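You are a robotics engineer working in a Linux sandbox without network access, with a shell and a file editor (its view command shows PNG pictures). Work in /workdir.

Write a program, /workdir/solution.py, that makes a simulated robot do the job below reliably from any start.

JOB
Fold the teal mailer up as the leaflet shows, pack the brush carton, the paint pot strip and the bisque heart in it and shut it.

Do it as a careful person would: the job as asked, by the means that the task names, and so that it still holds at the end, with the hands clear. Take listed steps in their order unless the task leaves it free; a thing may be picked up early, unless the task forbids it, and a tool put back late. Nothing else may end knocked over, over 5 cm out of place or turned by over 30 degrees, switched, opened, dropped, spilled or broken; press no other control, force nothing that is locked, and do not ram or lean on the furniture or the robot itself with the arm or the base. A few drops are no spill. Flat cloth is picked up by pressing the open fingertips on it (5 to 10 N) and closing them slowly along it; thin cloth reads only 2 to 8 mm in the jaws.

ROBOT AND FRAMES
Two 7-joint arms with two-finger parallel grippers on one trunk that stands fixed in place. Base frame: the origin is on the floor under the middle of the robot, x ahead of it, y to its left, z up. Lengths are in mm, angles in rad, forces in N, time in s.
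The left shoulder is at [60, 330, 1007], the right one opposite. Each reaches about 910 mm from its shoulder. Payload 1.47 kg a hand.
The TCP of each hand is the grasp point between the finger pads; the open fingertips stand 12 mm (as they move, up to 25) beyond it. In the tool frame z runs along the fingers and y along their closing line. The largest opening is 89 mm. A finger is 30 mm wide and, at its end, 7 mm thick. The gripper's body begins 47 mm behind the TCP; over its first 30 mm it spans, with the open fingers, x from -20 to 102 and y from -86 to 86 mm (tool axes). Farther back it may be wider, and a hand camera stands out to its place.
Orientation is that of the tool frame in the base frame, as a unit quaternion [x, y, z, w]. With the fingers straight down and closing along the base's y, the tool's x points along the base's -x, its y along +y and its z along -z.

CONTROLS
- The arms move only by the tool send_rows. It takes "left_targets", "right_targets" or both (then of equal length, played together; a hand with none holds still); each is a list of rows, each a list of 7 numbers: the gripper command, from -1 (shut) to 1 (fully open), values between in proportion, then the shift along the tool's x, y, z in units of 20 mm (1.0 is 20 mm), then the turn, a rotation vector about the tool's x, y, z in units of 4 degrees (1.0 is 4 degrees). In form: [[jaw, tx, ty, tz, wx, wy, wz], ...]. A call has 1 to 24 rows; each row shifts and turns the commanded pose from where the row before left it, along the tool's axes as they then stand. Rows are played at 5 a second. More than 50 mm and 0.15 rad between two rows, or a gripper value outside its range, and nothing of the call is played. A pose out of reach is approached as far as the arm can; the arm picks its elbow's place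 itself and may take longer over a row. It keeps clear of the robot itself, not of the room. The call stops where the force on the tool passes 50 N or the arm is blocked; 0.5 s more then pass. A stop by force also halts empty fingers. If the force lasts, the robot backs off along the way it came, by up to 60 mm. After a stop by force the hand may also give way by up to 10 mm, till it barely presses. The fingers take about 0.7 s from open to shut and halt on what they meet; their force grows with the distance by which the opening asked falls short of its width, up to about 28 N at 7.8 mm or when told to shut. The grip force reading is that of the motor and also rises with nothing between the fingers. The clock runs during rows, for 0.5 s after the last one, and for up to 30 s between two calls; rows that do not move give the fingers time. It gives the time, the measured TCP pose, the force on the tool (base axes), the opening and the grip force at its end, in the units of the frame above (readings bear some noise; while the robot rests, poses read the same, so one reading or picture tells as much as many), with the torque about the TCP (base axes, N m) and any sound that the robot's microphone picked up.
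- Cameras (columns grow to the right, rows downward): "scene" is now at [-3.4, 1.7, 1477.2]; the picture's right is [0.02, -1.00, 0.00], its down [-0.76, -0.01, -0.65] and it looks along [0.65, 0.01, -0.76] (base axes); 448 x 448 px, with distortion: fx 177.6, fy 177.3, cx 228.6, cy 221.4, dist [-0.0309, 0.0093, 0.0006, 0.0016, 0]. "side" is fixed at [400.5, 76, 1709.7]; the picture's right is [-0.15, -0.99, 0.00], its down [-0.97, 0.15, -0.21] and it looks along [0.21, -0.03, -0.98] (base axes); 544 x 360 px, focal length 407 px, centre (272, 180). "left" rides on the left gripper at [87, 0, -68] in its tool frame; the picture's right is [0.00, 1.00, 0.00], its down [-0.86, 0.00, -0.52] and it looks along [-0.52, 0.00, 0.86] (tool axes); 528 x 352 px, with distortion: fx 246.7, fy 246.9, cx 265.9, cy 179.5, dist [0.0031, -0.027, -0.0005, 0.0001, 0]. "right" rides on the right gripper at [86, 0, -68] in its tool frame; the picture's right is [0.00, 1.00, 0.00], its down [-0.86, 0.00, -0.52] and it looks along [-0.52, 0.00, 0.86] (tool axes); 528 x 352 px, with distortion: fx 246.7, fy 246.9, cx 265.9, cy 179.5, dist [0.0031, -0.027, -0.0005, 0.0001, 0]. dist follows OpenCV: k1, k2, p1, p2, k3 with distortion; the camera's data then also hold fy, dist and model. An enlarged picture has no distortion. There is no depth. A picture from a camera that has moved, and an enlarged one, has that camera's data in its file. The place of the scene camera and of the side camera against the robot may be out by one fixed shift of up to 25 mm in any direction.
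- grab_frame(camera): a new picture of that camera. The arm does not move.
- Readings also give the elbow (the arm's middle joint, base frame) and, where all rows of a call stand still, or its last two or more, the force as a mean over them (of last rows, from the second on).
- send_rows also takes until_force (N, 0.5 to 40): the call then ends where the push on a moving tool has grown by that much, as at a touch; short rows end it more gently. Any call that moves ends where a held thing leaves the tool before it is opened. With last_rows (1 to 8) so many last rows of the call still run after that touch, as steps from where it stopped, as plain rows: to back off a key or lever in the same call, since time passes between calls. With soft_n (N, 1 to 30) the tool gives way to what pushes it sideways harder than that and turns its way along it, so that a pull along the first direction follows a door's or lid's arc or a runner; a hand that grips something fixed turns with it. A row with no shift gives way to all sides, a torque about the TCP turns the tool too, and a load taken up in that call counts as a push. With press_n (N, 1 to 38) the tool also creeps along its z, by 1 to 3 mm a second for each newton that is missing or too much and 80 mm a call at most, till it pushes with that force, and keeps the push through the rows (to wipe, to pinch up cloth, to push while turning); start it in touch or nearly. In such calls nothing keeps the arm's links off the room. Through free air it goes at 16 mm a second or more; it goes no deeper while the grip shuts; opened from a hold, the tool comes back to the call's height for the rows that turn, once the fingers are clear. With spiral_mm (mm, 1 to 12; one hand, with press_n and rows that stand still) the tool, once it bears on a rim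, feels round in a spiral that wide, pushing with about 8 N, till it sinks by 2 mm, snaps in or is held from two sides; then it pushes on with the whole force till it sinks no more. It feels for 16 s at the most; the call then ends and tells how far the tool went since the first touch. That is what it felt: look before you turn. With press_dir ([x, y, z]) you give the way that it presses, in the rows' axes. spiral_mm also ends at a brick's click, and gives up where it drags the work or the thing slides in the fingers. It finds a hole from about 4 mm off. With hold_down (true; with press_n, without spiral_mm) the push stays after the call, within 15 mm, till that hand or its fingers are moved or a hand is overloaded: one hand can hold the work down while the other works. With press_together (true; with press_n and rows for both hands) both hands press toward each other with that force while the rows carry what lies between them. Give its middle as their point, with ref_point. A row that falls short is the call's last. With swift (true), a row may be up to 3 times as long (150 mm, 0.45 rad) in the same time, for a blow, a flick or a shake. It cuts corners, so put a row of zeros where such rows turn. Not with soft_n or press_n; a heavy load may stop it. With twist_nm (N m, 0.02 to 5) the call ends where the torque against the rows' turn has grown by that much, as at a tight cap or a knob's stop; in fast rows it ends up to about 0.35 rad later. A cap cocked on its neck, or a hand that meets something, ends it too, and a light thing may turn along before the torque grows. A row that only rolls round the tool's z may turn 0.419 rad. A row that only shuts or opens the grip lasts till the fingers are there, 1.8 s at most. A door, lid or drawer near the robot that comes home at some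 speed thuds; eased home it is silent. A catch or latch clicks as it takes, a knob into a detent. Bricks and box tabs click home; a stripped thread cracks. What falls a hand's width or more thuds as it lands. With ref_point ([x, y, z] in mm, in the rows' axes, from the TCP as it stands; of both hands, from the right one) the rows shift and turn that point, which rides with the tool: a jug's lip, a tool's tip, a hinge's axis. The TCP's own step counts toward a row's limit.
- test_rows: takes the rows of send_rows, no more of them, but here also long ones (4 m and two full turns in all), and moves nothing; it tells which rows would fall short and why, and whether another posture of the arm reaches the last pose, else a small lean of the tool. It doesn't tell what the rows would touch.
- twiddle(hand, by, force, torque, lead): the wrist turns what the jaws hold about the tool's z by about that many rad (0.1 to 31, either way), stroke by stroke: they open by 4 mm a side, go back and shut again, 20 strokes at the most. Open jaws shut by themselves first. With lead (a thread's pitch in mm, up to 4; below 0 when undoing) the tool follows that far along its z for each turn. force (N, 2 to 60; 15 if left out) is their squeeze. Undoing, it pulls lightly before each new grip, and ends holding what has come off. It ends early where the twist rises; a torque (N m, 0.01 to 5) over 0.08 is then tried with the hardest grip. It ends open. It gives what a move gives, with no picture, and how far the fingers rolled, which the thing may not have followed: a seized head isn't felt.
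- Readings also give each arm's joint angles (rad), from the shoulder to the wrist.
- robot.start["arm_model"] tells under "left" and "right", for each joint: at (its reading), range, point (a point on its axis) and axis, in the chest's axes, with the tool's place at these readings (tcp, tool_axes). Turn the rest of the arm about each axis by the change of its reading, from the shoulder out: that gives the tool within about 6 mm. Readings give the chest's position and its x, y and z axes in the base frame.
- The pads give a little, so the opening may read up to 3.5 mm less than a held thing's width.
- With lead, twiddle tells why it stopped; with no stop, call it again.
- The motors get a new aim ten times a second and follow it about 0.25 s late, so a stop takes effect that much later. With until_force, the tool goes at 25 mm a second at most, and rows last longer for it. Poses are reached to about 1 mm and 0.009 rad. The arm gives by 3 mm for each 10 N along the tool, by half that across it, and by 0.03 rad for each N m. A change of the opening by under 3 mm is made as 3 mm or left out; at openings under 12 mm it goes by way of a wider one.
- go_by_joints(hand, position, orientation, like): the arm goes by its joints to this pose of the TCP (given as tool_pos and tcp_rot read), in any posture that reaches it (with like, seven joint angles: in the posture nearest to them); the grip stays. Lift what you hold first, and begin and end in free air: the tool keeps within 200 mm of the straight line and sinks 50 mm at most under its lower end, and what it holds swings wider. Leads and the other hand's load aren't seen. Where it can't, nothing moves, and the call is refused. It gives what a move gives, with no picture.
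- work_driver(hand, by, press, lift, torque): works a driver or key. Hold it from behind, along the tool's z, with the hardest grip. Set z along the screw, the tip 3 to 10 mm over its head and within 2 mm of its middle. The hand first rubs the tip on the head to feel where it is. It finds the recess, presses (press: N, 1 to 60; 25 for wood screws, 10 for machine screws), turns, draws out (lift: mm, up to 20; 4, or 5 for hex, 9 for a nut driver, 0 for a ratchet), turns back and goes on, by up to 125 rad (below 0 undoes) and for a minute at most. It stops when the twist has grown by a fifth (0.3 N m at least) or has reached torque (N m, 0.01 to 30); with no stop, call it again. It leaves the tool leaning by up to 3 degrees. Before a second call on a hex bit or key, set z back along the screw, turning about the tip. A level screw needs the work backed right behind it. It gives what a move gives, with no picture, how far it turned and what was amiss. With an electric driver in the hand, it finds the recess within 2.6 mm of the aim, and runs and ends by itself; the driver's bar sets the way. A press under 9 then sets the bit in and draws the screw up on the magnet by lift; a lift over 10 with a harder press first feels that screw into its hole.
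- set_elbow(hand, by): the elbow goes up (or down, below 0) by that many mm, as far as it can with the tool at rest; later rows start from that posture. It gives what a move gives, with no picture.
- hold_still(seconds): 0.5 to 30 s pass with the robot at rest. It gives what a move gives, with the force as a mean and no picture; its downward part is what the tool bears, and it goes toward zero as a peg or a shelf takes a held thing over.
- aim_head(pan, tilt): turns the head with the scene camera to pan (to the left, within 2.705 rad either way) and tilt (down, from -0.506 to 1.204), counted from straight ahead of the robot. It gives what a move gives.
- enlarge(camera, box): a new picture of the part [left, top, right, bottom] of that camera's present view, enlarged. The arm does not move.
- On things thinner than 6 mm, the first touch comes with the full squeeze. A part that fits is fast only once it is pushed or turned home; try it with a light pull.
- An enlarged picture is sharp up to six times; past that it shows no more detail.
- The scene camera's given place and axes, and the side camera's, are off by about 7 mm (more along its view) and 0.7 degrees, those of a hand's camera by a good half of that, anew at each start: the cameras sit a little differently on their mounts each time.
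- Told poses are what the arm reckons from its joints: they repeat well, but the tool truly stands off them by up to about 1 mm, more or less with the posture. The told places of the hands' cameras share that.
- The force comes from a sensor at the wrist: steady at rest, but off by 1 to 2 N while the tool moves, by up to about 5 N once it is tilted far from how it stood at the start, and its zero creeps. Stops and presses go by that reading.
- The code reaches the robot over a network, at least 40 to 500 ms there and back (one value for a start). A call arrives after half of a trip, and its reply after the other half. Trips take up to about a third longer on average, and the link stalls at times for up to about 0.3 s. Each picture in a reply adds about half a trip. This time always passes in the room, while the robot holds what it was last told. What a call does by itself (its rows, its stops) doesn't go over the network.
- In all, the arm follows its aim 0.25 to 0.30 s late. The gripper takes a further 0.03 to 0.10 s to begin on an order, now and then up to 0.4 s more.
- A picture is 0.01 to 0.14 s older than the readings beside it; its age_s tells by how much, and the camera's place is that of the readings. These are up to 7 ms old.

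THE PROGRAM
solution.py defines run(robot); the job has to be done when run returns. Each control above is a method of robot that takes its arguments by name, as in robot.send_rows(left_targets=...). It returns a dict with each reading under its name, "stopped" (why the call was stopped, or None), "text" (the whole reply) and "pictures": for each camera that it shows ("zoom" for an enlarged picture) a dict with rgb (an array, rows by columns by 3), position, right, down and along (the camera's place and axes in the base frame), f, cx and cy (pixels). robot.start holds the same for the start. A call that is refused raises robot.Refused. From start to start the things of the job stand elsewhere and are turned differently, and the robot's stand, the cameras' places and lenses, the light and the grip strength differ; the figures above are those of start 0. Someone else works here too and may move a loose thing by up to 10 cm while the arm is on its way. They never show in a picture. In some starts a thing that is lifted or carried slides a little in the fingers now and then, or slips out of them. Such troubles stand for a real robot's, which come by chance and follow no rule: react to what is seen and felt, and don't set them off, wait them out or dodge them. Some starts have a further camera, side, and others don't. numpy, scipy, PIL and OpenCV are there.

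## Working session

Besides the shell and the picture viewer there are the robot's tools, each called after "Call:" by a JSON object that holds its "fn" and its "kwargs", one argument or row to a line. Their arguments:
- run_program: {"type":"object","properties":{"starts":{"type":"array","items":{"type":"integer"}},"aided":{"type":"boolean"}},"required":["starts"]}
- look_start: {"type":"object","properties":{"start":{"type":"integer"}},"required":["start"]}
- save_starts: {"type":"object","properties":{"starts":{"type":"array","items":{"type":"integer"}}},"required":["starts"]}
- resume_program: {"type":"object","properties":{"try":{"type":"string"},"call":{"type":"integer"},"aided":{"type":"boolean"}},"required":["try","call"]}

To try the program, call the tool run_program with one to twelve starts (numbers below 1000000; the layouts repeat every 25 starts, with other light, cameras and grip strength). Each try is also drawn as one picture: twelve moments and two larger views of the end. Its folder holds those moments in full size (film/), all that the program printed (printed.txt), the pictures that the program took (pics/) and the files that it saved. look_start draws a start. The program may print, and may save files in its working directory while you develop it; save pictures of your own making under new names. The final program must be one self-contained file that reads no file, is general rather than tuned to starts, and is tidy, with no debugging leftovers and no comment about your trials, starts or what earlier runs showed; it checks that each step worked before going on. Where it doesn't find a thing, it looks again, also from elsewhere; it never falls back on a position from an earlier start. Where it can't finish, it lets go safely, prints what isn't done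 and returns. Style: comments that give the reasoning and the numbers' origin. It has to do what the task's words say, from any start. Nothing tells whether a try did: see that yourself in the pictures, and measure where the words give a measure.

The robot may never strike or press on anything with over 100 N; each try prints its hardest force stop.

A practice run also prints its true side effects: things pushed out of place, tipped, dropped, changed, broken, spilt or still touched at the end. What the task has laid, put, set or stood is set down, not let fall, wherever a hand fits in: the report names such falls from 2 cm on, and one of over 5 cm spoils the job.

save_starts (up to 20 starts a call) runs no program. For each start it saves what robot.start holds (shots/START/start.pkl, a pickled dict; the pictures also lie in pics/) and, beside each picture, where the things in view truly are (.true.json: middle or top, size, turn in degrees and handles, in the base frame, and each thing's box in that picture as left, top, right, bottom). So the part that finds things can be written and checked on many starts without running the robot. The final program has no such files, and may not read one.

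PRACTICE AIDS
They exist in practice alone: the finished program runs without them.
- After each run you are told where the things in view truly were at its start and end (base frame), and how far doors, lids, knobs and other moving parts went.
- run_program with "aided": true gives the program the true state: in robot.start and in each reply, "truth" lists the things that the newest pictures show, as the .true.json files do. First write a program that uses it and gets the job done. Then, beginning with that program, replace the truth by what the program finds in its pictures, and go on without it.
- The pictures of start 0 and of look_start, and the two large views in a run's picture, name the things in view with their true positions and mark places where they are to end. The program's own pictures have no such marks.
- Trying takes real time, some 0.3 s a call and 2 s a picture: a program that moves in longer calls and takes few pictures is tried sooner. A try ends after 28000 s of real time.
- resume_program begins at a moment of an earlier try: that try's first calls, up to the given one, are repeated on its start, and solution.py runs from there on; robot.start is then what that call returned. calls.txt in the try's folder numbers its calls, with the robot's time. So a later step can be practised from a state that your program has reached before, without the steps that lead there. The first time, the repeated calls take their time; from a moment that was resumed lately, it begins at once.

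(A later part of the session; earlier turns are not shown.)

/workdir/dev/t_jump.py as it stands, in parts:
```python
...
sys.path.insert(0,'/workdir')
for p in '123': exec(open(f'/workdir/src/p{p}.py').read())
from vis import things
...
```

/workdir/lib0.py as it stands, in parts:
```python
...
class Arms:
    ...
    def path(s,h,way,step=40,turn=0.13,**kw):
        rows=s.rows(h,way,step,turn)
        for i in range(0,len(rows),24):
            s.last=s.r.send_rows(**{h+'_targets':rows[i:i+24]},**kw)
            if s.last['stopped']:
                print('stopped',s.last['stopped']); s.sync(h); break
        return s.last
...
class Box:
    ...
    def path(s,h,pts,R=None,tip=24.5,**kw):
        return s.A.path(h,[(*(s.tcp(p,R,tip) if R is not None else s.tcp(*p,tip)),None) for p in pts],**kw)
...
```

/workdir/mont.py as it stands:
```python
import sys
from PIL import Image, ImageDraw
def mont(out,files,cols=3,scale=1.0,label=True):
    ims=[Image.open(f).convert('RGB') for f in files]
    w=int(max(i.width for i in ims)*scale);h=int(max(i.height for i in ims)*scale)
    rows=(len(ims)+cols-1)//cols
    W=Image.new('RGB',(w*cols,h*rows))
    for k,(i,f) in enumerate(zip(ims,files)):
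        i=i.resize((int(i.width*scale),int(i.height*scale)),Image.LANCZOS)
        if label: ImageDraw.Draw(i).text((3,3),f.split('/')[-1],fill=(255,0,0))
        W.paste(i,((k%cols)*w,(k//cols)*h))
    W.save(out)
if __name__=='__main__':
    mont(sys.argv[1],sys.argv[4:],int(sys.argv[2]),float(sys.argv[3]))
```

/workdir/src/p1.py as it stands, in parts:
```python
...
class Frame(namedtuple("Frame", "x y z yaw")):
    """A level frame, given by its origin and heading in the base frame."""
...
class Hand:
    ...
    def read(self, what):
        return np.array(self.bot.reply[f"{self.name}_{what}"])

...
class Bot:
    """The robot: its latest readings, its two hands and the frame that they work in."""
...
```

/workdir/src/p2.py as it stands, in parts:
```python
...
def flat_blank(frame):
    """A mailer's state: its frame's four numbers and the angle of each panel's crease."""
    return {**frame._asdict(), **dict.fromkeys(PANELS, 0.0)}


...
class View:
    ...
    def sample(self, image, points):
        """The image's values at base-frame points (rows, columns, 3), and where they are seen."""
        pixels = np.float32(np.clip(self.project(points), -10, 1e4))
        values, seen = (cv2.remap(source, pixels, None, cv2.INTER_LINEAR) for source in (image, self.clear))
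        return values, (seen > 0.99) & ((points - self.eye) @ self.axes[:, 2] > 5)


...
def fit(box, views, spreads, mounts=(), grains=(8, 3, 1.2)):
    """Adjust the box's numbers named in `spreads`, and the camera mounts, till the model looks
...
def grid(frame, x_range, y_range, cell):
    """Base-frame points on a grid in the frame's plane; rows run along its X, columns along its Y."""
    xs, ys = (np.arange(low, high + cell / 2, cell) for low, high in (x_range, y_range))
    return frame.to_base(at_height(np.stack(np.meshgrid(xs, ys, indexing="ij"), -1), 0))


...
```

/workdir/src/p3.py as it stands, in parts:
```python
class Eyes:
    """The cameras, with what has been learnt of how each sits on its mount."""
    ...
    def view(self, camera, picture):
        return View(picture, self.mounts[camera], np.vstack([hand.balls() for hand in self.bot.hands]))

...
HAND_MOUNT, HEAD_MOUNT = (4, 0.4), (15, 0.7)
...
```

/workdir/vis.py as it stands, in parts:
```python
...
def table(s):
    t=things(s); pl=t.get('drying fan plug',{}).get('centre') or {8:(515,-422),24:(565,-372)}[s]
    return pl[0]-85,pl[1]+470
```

```bash
cd /workdir; sed -i 's/{8:(515,-422),24/{8:(515,-472),24/' vis.py
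python3 - <<'EOF'
import pickle,numpy as np
L=pickle.load(open('runs/049_start0/rec.pkl','rb'))
for i,(k,a,r) in enumerate(L):
    t={t['name']:t for t in r.get('truth',[])}
    if i>12: print(i,k,a.get('camera',''),r.get('time'),r.get('right_tool_pos'),t.get('brush carton',{}).get('centre'))
print(L[-1][2]['text'][:600])
print([ (t['name'],{k:v for k,v in t.items() if k!='name'}) for t in L[0][2]['truth'] if not t['name'].startswith('teal mailer ')][:5])
EOF
python3 mont.py v/a.png 4 0.9 $(ls runs/049_start0/pics/*.png | grep -v 000_ | head -16)
```

```text
13 grab_frame left None None [520.0, -159.0, 758.0]
14 grab_frame right None None [520.0, -159.0, 758.0]
15 enlarge scene None None [520.0, -159.0, 758.0]
16 send_rows  23.1 [618.8, -135.8, 1035.6] [520.0, -159.0, 758.0]
17 send_rows  25.5 [618.9, -135.9, 1035.5] [520.0, -159.0, 758.0]
18 send_rows  26.7 [619.0, -135.9, 1035.5] [520.0, -159.0, 758.0]
19 grab_frame left None None [520.0, -159.0, 758.0]
20 send_rows  31.2 [624.8, -171.9, 1037.6] [520.0, -159.0, 758.0]
21 enlarge scene None None [520.0, -159.0, 758.0]
22 send_rows  32.3 [624.6, -171.7, 1037.7] [520.0, -159.0, 758.0]
23 send_rows  37.7 [624.7, -171.7, 1037.7] [520.0, -159.0, 758.0]
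24 send_rows  39.2 [624.8, -171.7, 1037.7] [520.0, -159.0, 758.0]
25 grab_frame left None None [520.0, -159.0, 758.0]
26 send_rows  40.9 [624.7, -171.8, 1037.7] [520.0, -159.0, 758.0]
27 grab_frame left None None [520.0, -159.0, 758.0]
28 send_rows  42.6 [624.9, -171.6, 1037.6] [520.0, -159.0, 758.0]
29 send_rows  43.7 [624.7, -171.6, 982.5] [520.0, -159.0, 758.0]
30 send_rows  49.1 [546.6, -162.3, 982.3] [520.0, -159.0, 758.0]
31 send_rows  51.3 [520.1, -160.0, 982.3] [520.0, -159.0, 758.0]
32 grab_frame right None None [520.0, -159.0, 758.0]
33 send_rows  53.1 [519.9, -160.5, 812.7] [547.0, -202.0, 758.0]
34 grab_frame right None None [547.0, -202.0, 758.0]
35 send_rows  54.8 [520.3, -159.4, 982.4] [547.0, -202.0, 758.0]
36 send_rows  55.6 [520.4, -159.4, 982.0] [547.0, -202.0, 758.0]
37 send_rows  59.0 [688.2, -158.0, 980.7] [547.0, -202.0, 758.0]
38 grab_frame right None None [547.0, -202.0, 758.0]
39 send_rows  60.7 [692.6, -155.8, 813.2] [547.0, -202.0, 758.0]
40 grab_frame right None None [547.0, -202.0, 758.0]
41 send_rows  62.5 [691.6, -156.3, 983.8] [547.0, -202.0, 758.0]
time: 62.5
left_tool_pos: [743.6, 312.7, 981.6]
left_tcp_rot: [-0.556, 0.82, -0.08, 0.113]
left_force: [0.0, 0.1, -0.1]
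left_wrist_torque: [-0.01, 0.0, 0.01]
left_grip_width: 88.8
left_gripper_force: 0.0
left_joint angles: [-0.737, 1.014, 1.403, 1.29, -1.124, 1.335, -1.426]
left_elbow: [282.0, 462.1, 1153.9]
right_tool_pos: [691.6, -156.3, 983.8]
right_tcp_rot: [0.861, 0.507, 0.046, 0.013]
right_force: [0.1, -0.1, 0.0]
right_wrist_torque: [0.01, 0.02, 0.0]
right_grip_width: 88.8
right_gripper_force: 0.1
right_joint angles: [-0.401, 0.976, 1.328, 1.154, -0.974, 1.531, -0.37]
right_elbow: [310.0
[('teal mailer', {'centre': [628.0, 79.0, 752.0], 'size': [166.0, 91.0, 3.0], 'yaw': -111.0, 'tilt': 0, 'foot_top_z': [750.0, 753.0]}), ('brush carton', {'centre': [520.0, -159.0, 758.0], 'size': [85.0, 28.0, 16.0], 'yaw': -104.0, 'tilt': 0, 'foot_top_z': [750.0, 766.0]}), ('paint pot strip', {'centre': [764.0, 312.0, 758.0], 'size': [76.0, 24.0, 16.0], 'yaw': 158.0, 'tilt': 0, 'foot_top_z': [750.0, 766.0]}), ('bisque heart', {'centre': [699.0, -155.0, 758.0], 'size': [49.0, 45.0, 16.0], 'yaw': 151.0, 'tilt': 0, 'foot_top_z': [750.0, 766.0]}), ('drying fan plug', {'centre': [565.0, -372.0, 865.0], 'size': [36.0, 40.0, 43.0], 'yaw': 0.0, 'tilt': 90, 'foot_top_z': [845.0, 885.0]})]
```

View /workdir/v/a.png

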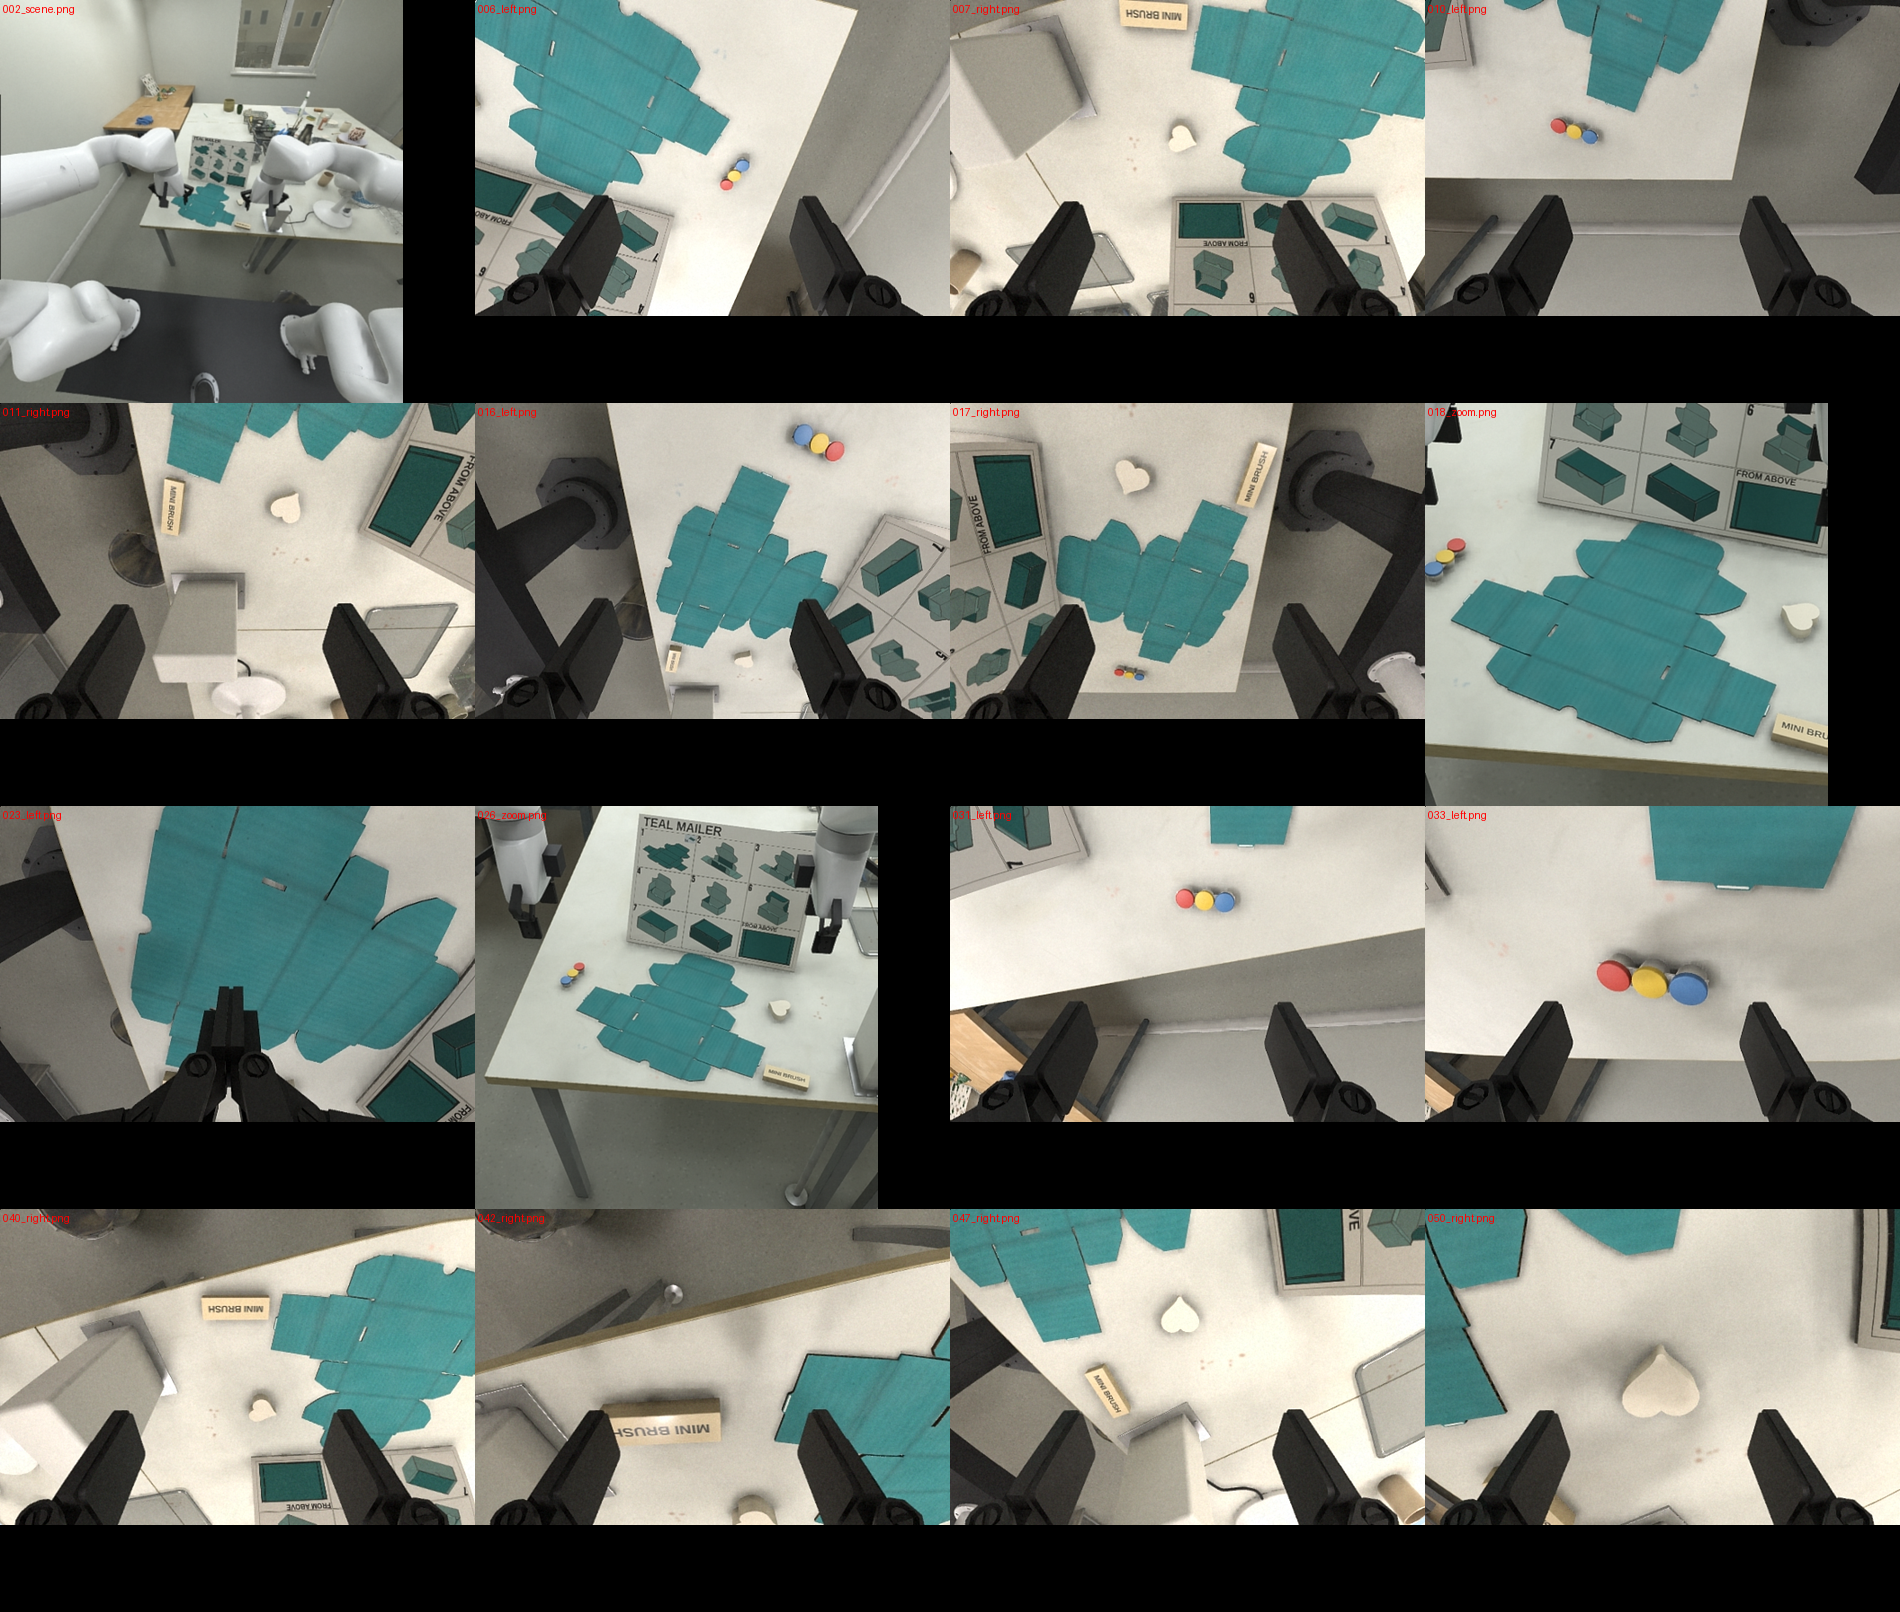

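```bash
cd /workdir; cat > dev/replay.py <<'EOF'
"""dev: rebuild calibrated views from a recording. exec after the program's source."""
import pickle,sys,os
sys.path.insert(0,'/workdir')
class Stub:
    class Refused(Exception): pass
def load(path):
    """-> list of (index, camera, view, truth), mounts"""
    L=pickle.load(open(path+'/rec.pkl','rb')); r=Stub(); r.start=L[0][2]; bot=Bot(r); eyes=Eyes(bot); out=[]; T={}
    for i,(k,a,rep) in enumerate(L):
        bot.reply={**bot.reply,**rep}; T={**T,**{t['name']:t for t in rep.get('truth',[])}}
        if k in('grab_frame','enlarge'):
            c=a['camera']; out.append((i,c+('Z' if k=='enlarge' else ''),eyes.view(c,rep['pictures']['zoom' if k=='enlarge' else c]),T))
    return out,eyes
def survey(path):
    V,eyes=load(path); views=[v for _,_,v,_ in V[1:9]]; m=V[8][3]['teal mailer']
    box=flat_blank(Frame(*m['centre'][:2],750,m['yaw']+90))
    fit(box,views,dict(x=50,y=50,yaw=15),[(mo,*(HEAD_MOUNT if c=='scene' else HAND_MOUNT)) for c,mo in eyes.mounts.items()])
    return V,box
def save(ims,cols,name='a',k=1):
    h=max(i.shape[0] for i in ims); w=max(i.shape[1] for i in ims); rows=-(-len(ims)//cols); W=np.zeros((h*rows,w*cols,3),np.float32)
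    for n,i in enumerate(ims):
        if i.ndim==2: i=np.dstack([i]*3)
        W[n//cols*h:n//cols*h+i.shape[0],n%cols*w:n%cols*w+i.shape[1]]=i
    W=cv2.resize(W,None,fx=k,fy=k,interpolation=cv2.INTER_CUBIC) if k!=1 else W
    cv2.imwrite(f'/workdir/v/{name}.png',np.uint8(W.clip(0,1)*255)[...,::-1])
EOF
cat > dev/t_items.py <<'EOF'
for p in '123': exec(open(f'/workdir/src/p{p}.py').read())
exec(open('/workdir/dev/replay.py').read())
ims=[]
for s in (0,1,8,16,18,22):
    V,box=survey(f'runs/049_start{s}')
    for name in('bisque heart','brush carton','paint pot strip'):
        c=[(np.linalg.norm(v.eye-T[name]['centre']),i,v,T) for i,_,v,T in V if v.sample(v.teal,np.array(T[name]['centre'])[None,None])[1].all()]
        for _,i,v,T in sorted(c,key=lambda q:q[0])[:2]:
            t=T[name]; P=grid(Frame(*t['centre'][:2],766,t['yaw']),(-50,50),(-35,35),0.4)
            im=v.sample(v.rgb,P)[0]*0.8; im[125,::5]=im[::5,87]=(1,0,0); ims.append(im.swapaxes(0,1))
save(ims,6)
EOF
python3 dev/t_items.py
```

```text
(no output)
```

View /workdir/v/a.png

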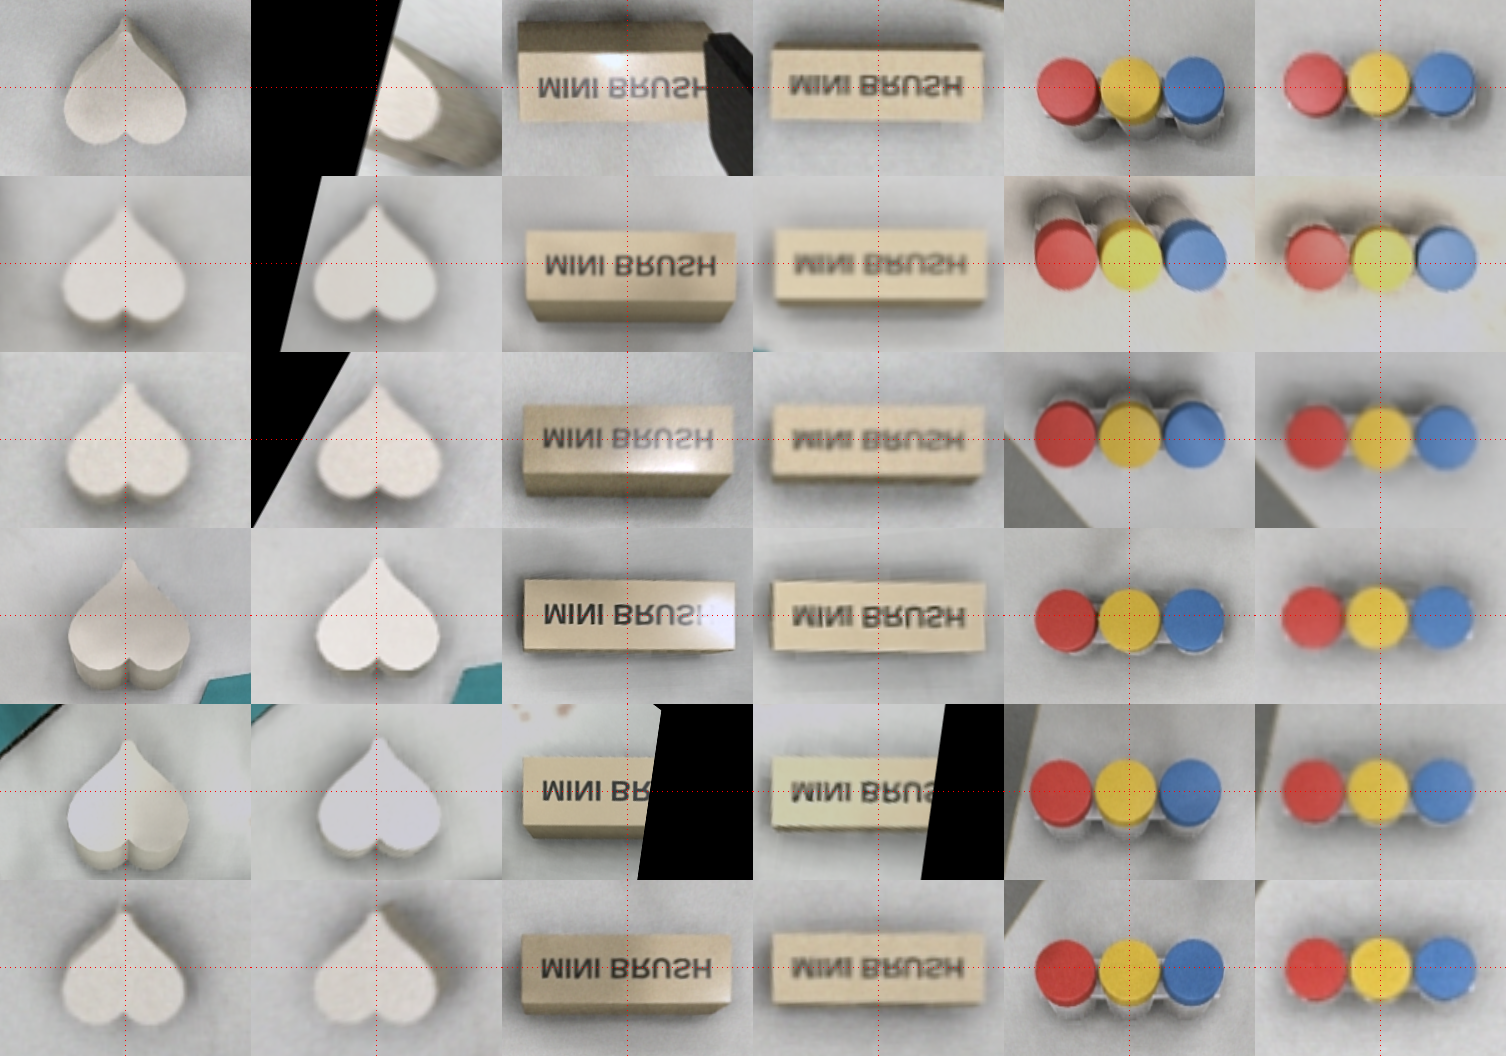

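```bash
cd /workdir && ls && cat src/p1.py
```

```text
__pycache__
all.sh
body.py
chk.py
dev
dry.py
lib0.py
lib1.py
mk.sh
model.py
mont.py
pics
pr.sh
runs
scan.py
shots
solution.py
src
start0
steps.py
steps_047.py
t1.py
t2.py
t3.py
t4.py
t5.py
t6.py
v
vis.py
"""Fold the teal mailer, pack the three things in it and shut it.

The order is the leaflet's: back and front wall up, ears in, side walls up and
rolled over till their tabs latch, (pack,) wings and tuck flap in, lid shut.
Every step is followed by a look: a jointed model of the mailer is fitted to the
pictures, which gives its place for the next step and the angle of each crease.

Lengths are in mm, angles in degrees, forces in N. The box frame has its origin
on the table under the middle of the mailer's floor, X towards the lid, Y to the
left. Each hand takes its poses in its own version of that frame, which is
mirrored in Y for the right hand, so one routine serves both sides.
"""
import itertools
import re
from collections import namedtuple

import cv2
import numpy as np
from scipy import ndimage, optimize
from scipy.spatial.transform import Rotation


class Failed(Exception):
    """A step did not work."""


# ------------------------------------------------------------------- geometry

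X, Y, Z = np.eye(3)

# A hand's pose. x, y, z: the middle between the fingertips. spin: the bearing of
# the camera's side, not wrapped, since the wrist only turns from about 165 to 500.
# lx, ly: the lean of the gripper's body from upright towards +X and +Y.
# w: the opening. None keeps a value as it is.
Pose = namedtuple("Pose", "x y z spin lx ly w", defaults=[None] * 7)

OPEN = 88.8  # the jaws' widest opening


def unit(vector):
    return np.asarray(vector, float) / np.linalg.norm(vector)


def rotation(axis, degrees=1.0):
    """Matrix of the turn by degrees * |axis| about the axis."""
    return cv2.Rodrigues(np.radians(degrees) * np.asarray(axis, float))[0]


def cos_sin(degrees):
    return np.cos(np.radians(degrees)), np.sin(np.radians(degrees))


def wrap(degrees, period=360):
    return (degrees + period / 2) % period - period / 2


def tool_axes(spin, lx, ly):
    camera_side = np.array([*cos_sin(spin), 0])
    return rotation([-ly, lx, 0]) @ np.column_stack([camera_side, np.cross(-Z, camera_side), -Z])


def attitude(axes, near):
    """The inverse of tool_axes, with the spin that lies nearest to `near`."""
    up = -axes[:, 2]
    lx, ly = up[:2] / max(np.hypot(*up[:2]), 1e-9) * np.degrees(np.arccos(min(up[2], 1)))
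    camera_side = rotation([ly, -lx, 0]) @ axes[:, 0]
    return near + wrap(np.degrees(np.arctan2(camera_side[1], camera_side[0])) - near), lx, ly


def tip_length(w):
    """From the TCP to the fingertips. The fingers swing on 55 mm links, which
    makes this 12 mm when they are open and 25 mm when they are shut."""
    return np.sqrt(55 ** 2 - (w / 2 - 8.9) ** 2) - 29.8


def tool_place(pose):
    """TCP and tool axes of a pose."""
    axes = tool_axes(*pose[3:6])
    return np.array(pose[:3]) - axes[:, 2] * tip_length(pose[6]), axes


def swung(pose, point, axis, degrees):
    """The pose, carried round a hinge."""
    turn = rotation(axis, degrees)
    tip = point + turn @ (np.array(pose[:3]) - point)
    return Pose(*tip, *attitude(turn @ tool_axes(*pose[3:6]), pose[3]), pose[6])


def mirrored(pose, side):
    x, y, z, spin, lx, ly, w = pose
    return Pose(x, y, z, spin, lx, ly, w) if side > 0 else Pose(x, -y, z, 360 - spin, lx, -ly, w)


class Frame(namedtuple("Frame", "x y z yaw")):
    """A level frame, given by its origin and heading in the base frame."""

    def to_base(self, points):
        return np.asarray(points, float) @ rotation(Z, self.yaw).T + self[:3]

    def to_local(self, points):
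        return (np.asarray(points, float) - self[:3]) @ rotation(Z, self.yaw)

    def pose_to_base(self, pose):
        lean = rotation(Z, self.yaw)[:2, :2] @ pose[4:6]
        return Pose(*self.to_base(pose[:3]), pose[3] + self.yaw, *lean, pose[6])

    def pose_to_local(self, pose):
        lean = rotation(Z, -self.yaw)[:2, :2] @ pose[4:6]
        return Pose(*self.to_local(pose[:3]), pose[3] - self.yaw, *lean, pose[6])


# --------------------------------------------------------------- arms and hands

class Arm:
    """One arm's kinematics in the base frame, from the robot's own arm model."""

    SHOULDER, ELBOW, WRIST = 0, 3, 5  # the joints whose points are these places

    def __init__(self, start, name):
        model, chest = start["arm_model"][name], np.array(start["chest axes"])
        self.at = np.array(model["at"])
        self.low, self.high = np.array(model["range"]).T
        self.points = model["point"] @ chest + start["chest position"]
        self.axes = model["axis"] @ chest
        self.tcp = model["tcp"] @ chest + start["chest position"]
        self.tool = (model["tool_axes"] @ chest).T
        self.shoulder = self.points[self.SHOULDER]

    def forward(self, joints):
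        """TCP, tool axes, and a point and the direction of each joint's axis."""
        turn, shift, points, axes = np.eye(3), np.zeros(3), [], []
        for point, axis, angle in zip(self.points, self.axes, np.degrees(joints - self.at)):
            points.append(turn @ point + shift)
            axes.append(turn @ axis)
            turn = turn @ rotation(axis, angle)
            shift = points[-1] - turn @ point
        return turn @ self.tcp + shift, turn @ self.tool, np.array(points), np.array(axes)

    def swivel(self, points):
        """How far the elbow is swung outwards about the line from shoulder to wrist
        (0 is straight up), and that angle's gradient by the elbow's place, in rad/mm."""
        line = unit(points[self.WRIST] - self.shoulder)
        across = unit(np.cross(Z, line))
        up, out = np.cross(line, across), across * np.sign(self.shoulder[1])
        a, b = (points[self.ELBOW] - self.shoulder) @ np.array([out, up]).T
        return np.degrees(np.arctan2(a, b)), (b * out - a * up) / (a * a + b * b)

    def solve(self, joints, pose, swivel):
        """Joint angles in small steps from `joints` to a base-frame pose with the given
        swivel (Newton's method), or None where the pose is out of reach."""
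        goal, goal_axes = tool_place(pose)
        way = [np.array(joints, float)]
        for _ in range(40):
            tcp, tool, points, axes = self.forward(way[-1])
            angle, gradient = self.swivel(points)
            error = np.r_[(goal - tcp) / 300, Rotation.from_matrix(goal_axes @ tool.T).as_rotvec(),
                          np.radians(swivel - angle)]
            if np.abs(error).max() < 2e-3:
                return way
            elbow = np.cross(axes[:3], points[self.ELBOW] - points[:3]) @ gradient
            slope = np.vstack([np.cross(axes, tcp - points).T / 300, axes.T, np.r_[elbow, 0, 0, 0, 0]])
            step = np.linalg.solve(slope.T @ slope + 1e-4 * np.eye(7), slope.T @ error)
            way.append(way[-1] + step * min(1, 0.2 / np.abs(step).max()))
        return None

    def posture(self, pose, swivel):
        """The everyday posture for a nearly upright tool: upper arm forwards and outwards,
        neither shoulder nor wrist flipped. None if out of reach or within 0.15 rad of a limit."""
        side = np.sign(self.shoulder[1])
        roll = np.radians(mirrored(pose, side).spin - 330)  # the last joint's middle is at spin 330
        way = self.solve([-0.8, 0.7, 1.1, 1.7, -0.4, 1.2, roll], pose, swivel)
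        if way and way[-1][1] > 0 and np.minimum(way[-1] - self.low, self.high - way[-1]).min() > 0.15:
            return way[-1]
        return None


class Hand:
    """One gripper. It takes and tells poses in its own version of bot.frame."""

    def __init__(self, bot, name):
        self.bot, self.name = bot, name
        self.side = 1 if name == "left" else -1
        self.arm = Arm(bot.reply, name)
        self.holds = False  # whether it is meant to have something in its jaws
        self.aim = Pose(spin=180, w=OPEN)  # the commanded pose, in the base frame
        self.sync()

    def read(self, what):
        return np.array(self.bot.reply[f"{self.name}_{what}"])

    @property
    def width(self):
        return float(self.read("grip_width"))

    @property
    def other(self):
        return self.bot.right if self.side > 0 else self.bot.left

    def to_own(self, pose):
        return mirrored(self.bot.frame.pose_to_local(pose), self.side)

    def to_base(self, pose, after=None):
        """An own pose in the base frame; its gaps are filled from `after`, or the present aim."""
        kept = self.to_own(after or self.aim)
        pose = [old if new is None else new for new, old in zip(pose, kept)]
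        return self.bot.frame.pose_to_base(mirrored(pose, self.side))

    def measured(self, w):
        """The measured pose in the base frame, for an opening w."""
        axes = Rotation.from_quat(self.read("tcp_rot")).as_matrix()
        return Pose(*(self.read("tool_pos") + axes[:, 2] * tip_length(w)), *attitude(axes, self.aim.spin), w)

    @property
    def pose(self):
        return self.to_own(self.aim)

    @property
    def true_pose(self):
        return self.to_own(self.measured(self.width))

    def sync(self):
        self.aim = self.measured(self.aim.w)

    def go(self, *way, **options):
        return self.bot.move({self: way}, **options)

    def jump(self, joints, aim):
        """Go by joints to a base-frame pose."""
        tcp, axes = tool_place(aim)
        self.bot.call("go_by_joints", hand=self.name, position=tcp.tolist(),
                      orientation=Rotation.from_matrix(axes).as_quat().tolist(), like=joints.tolist())
        self.aim = aim

    def set_swivel(self, swivel):
        """Swing the elbow with the tool at rest. Rows let the elbow drift, and some strokes
        need it well out to keep off the joints' limits. Moves by joints don't keep the tool
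        in place, so this goes in steps of about 0.6 rad."""
        joints = self.read("joint angles")
        if abs(self.arm.swivel(self.arm.forward(joints)[2])[0] - swivel) < 8:
            return
        way = self.arm.solve(joints, self.aim, swivel) or [joints]
        for stop in way[1:]:
            if np.abs(stop - joints).max() > (0.05 if stop is way[-1] else 0.55):
                self.jump(stop, self.aim)
                joints = stop

    def press_on(self, pose, force=28):
        """Come down on the pose from above and keep pressing there while the other hand works."""
        self.go(pose._replace(z=pose.z + 12))
        self.go(Pose(z=pose.z - 12), step=3, until_force=15)
        down = tool_axes(*self.aim[3:6]).T @ -Z
        self.bot.call("send_rows", **{self.name + "_targets": [row(self.aim, self.aim)] * 5},
                      press_n=force, press_dir=down.tolist(), hold_down=True)
        self.sync()

    def lift_off(self):
        """End a press. The arm's aim lies some 20 mm below the tool then, so it must rise by more."""
        self.go(Pose(z=self.pose.z + 34), step=12)
        self.sync()

    def balls(self):
        """Balls (x, y, z, radius) that cover the arm and the gripper as they stand."""
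        tcp, axes = tool_place(self.measured(self.width))
        points = self.arm.forward(self.read("joint angles"))[2]
        chain = [points[Arm.SHOULDER], points[Arm.ELBOW], points[Arm.WRIST], tcp - 250 * axes[:, 2]]
        links = np.vstack([np.linspace(a, b, 7) for a, b in zip(chain, chain[1:])])
        gripper = gripper_balls(self.width)
        return np.vstack([np.c_[links, np.full(len(links), 85)],
                          np.c_[gripper[:, :3] @ axes.T + tcp, gripper[:, 3]]])


def gripper_balls(w):
    """Balls that cover the gripper, in the tool frame. Its sizes are those of the robot's
    description: fingers 30 wide, knuckles out to 86, the body from 47 behind the TCP."""
    tip, knuckle = tip_length(w), 45 + 27 * np.sin(np.pi / 2 * w / OPEN)
    balls = [(0, 0, z, 62) for z in range(-100, -260, -30)]  # body and wrist
    balls += [(88, 0, -68, 28), (108, 0, -100, 36), (68, 0, -135, 28)]  # camera and its bracket
    for s in (1, -1):
        base = (0, s * (w / 2 + 8), tip - 52, 22)
        balls += [(x, s * (w / 2 + 6), z, 15) for x in (-7, 7) for z in np.linspace(tip - 5, tip - 45, 5)]
        balls += list(np.linspace(base, (0, s * knuckle, -58, 22), 3)) + [(0, s * 35, -65, 32)]
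    return np.array(balls, float)


def row(start, end):
    """The row of send_rows that leads from one base-frame pose to the next."""
    (p0, axes0), (p1, axes1) = tool_place(start), tool_place(end)
    turn = np.degrees(Rotation.from_matrix(axes0.T @ axes1).as_rotvec())
    return np.r_[np.clip(2 * end[6] / OPEN - 1, -1, 1), axes0.T @ (p1 - p0) / 20, turn / 4].tolist()


class Bot:
    """The robot: its latest readings, its two hands and the frame that they work in."""

    def __init__(self, robot):
        self.robot, self.reply = robot, robot.start
        self.frame = Frame(0, 0, 0, 0)
        self.left, self.right = Hand(self, "left"), Hand(self, "right")
        self.hands = (self.left, self.right)

    def call(self, control, **arguments):
        try:
            self.reply = {**self.reply, **getattr(self.robot, control)(**arguments)}  # pictures come without readings
        except self.robot.Refused as refusal:
            raise Failed(f"the robot refused {control}: {refusal}") from refusal
        return self.reply

    def wait(self, seconds):
        self.call("hold_still", seconds=seconds)

    def both(self, *way, **options):
        """Both hands go the same way, as mirror images."""
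        return self.move({hand: way for hand in self.hands}, **options)

    def move(self, ways, step=35, turn=8, **options):
        """Take hands through their lists of poses, side by side, by at most `step` mm and `turn`
        degrees a row. Tells whether a touch that was asked for (until_force) ended the move."""
        goals = {hand: [hand.aim] for hand in ways}
        for poses in itertools.zip_longest(*ways.values(), fillvalue=Pose()):
            for hand, pose in zip(ways, poses):
                goals[hand].append(hand.to_base(pose, after=goals[hand][-1]))
        legs = np.array(list(goals.values()), float).swapaxes(0, 1)[1:]  # leg, hand, pose
        for _ in range(6):
            stop, legs = self.play(list(ways), legs, step, turn, options)
            if not stop:
                return False
            if "as was asked" in stop:
                return True
            # Card that slides through the open jaws is reported like a lost grip; that is no fault.
            if "left the tool" not in stop or any(hand.holds for hand in ways):
                break
        raise Failed(stop)

    def play(self, hands, legs, step, turn, options):
        """Send the rows for the legs. Gives the reason of a stop, if any, and the legs left."""
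        track, leg_of_row = [np.array([hand.aim for hand in hands])], []
        for number, leg in enumerate(legs):
            need = max(max(np.linalg.norm(d[:3]) / step, abs(d[6]) / max(step, 3),
                           (abs(d[3]) + np.hypot(*d[4:6])) / turn) for d in leg - track[-1])
            count = max(1, int(np.ceil(need - 1e-6)))
            track += list(np.linspace(track[-1], leg, count + 1)[1:])
            leg_of_row += [number] * count
        for first in range(0, len(leg_of_row), 24):  # a call takes 24 rows at most
            part = np.array(track[first:first + 25]).swapaxes(0, 1)
            rows = {hand.name + "_targets": list(map(row, poses, poses[1:])) for hand, poses in zip(hands, part)}
            stop = self.call("send_rows", **rows, **options)["stopped"]
            if stop:
                found = re.search(r"row (\d+)", stop)
                done = min(int(found[1]) if found else 1, part.shape[1] - 1)
                for hand, poses in zip(hands, part):
                    hand.aim = Pose(*poses[done])
                    hand.sync()  # a stop makes the measured pose the commanded one
                return stop, legs[leg_of_row[first + done - 1]:]
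            for hand, poses in zip(hands, part):
                hand.aim = Pose(*poses[-1])
        for hand in hands:
            miss = np.linalg.norm(tool_place(hand.aim)[0] - hand.read("tool_pos"))
            if miss > 1.5 and np.linalg.norm(hand.read("force")) < 2 and "press_n" not in options:
                hand.sync()  # nothing pushes it aside, so this is where the arm's own aim lies
                if miss > 30:
                    raise Failed(f"the {hand.name} hand fell {miss:.0f} mm short")
        return None, legs[:0]
```

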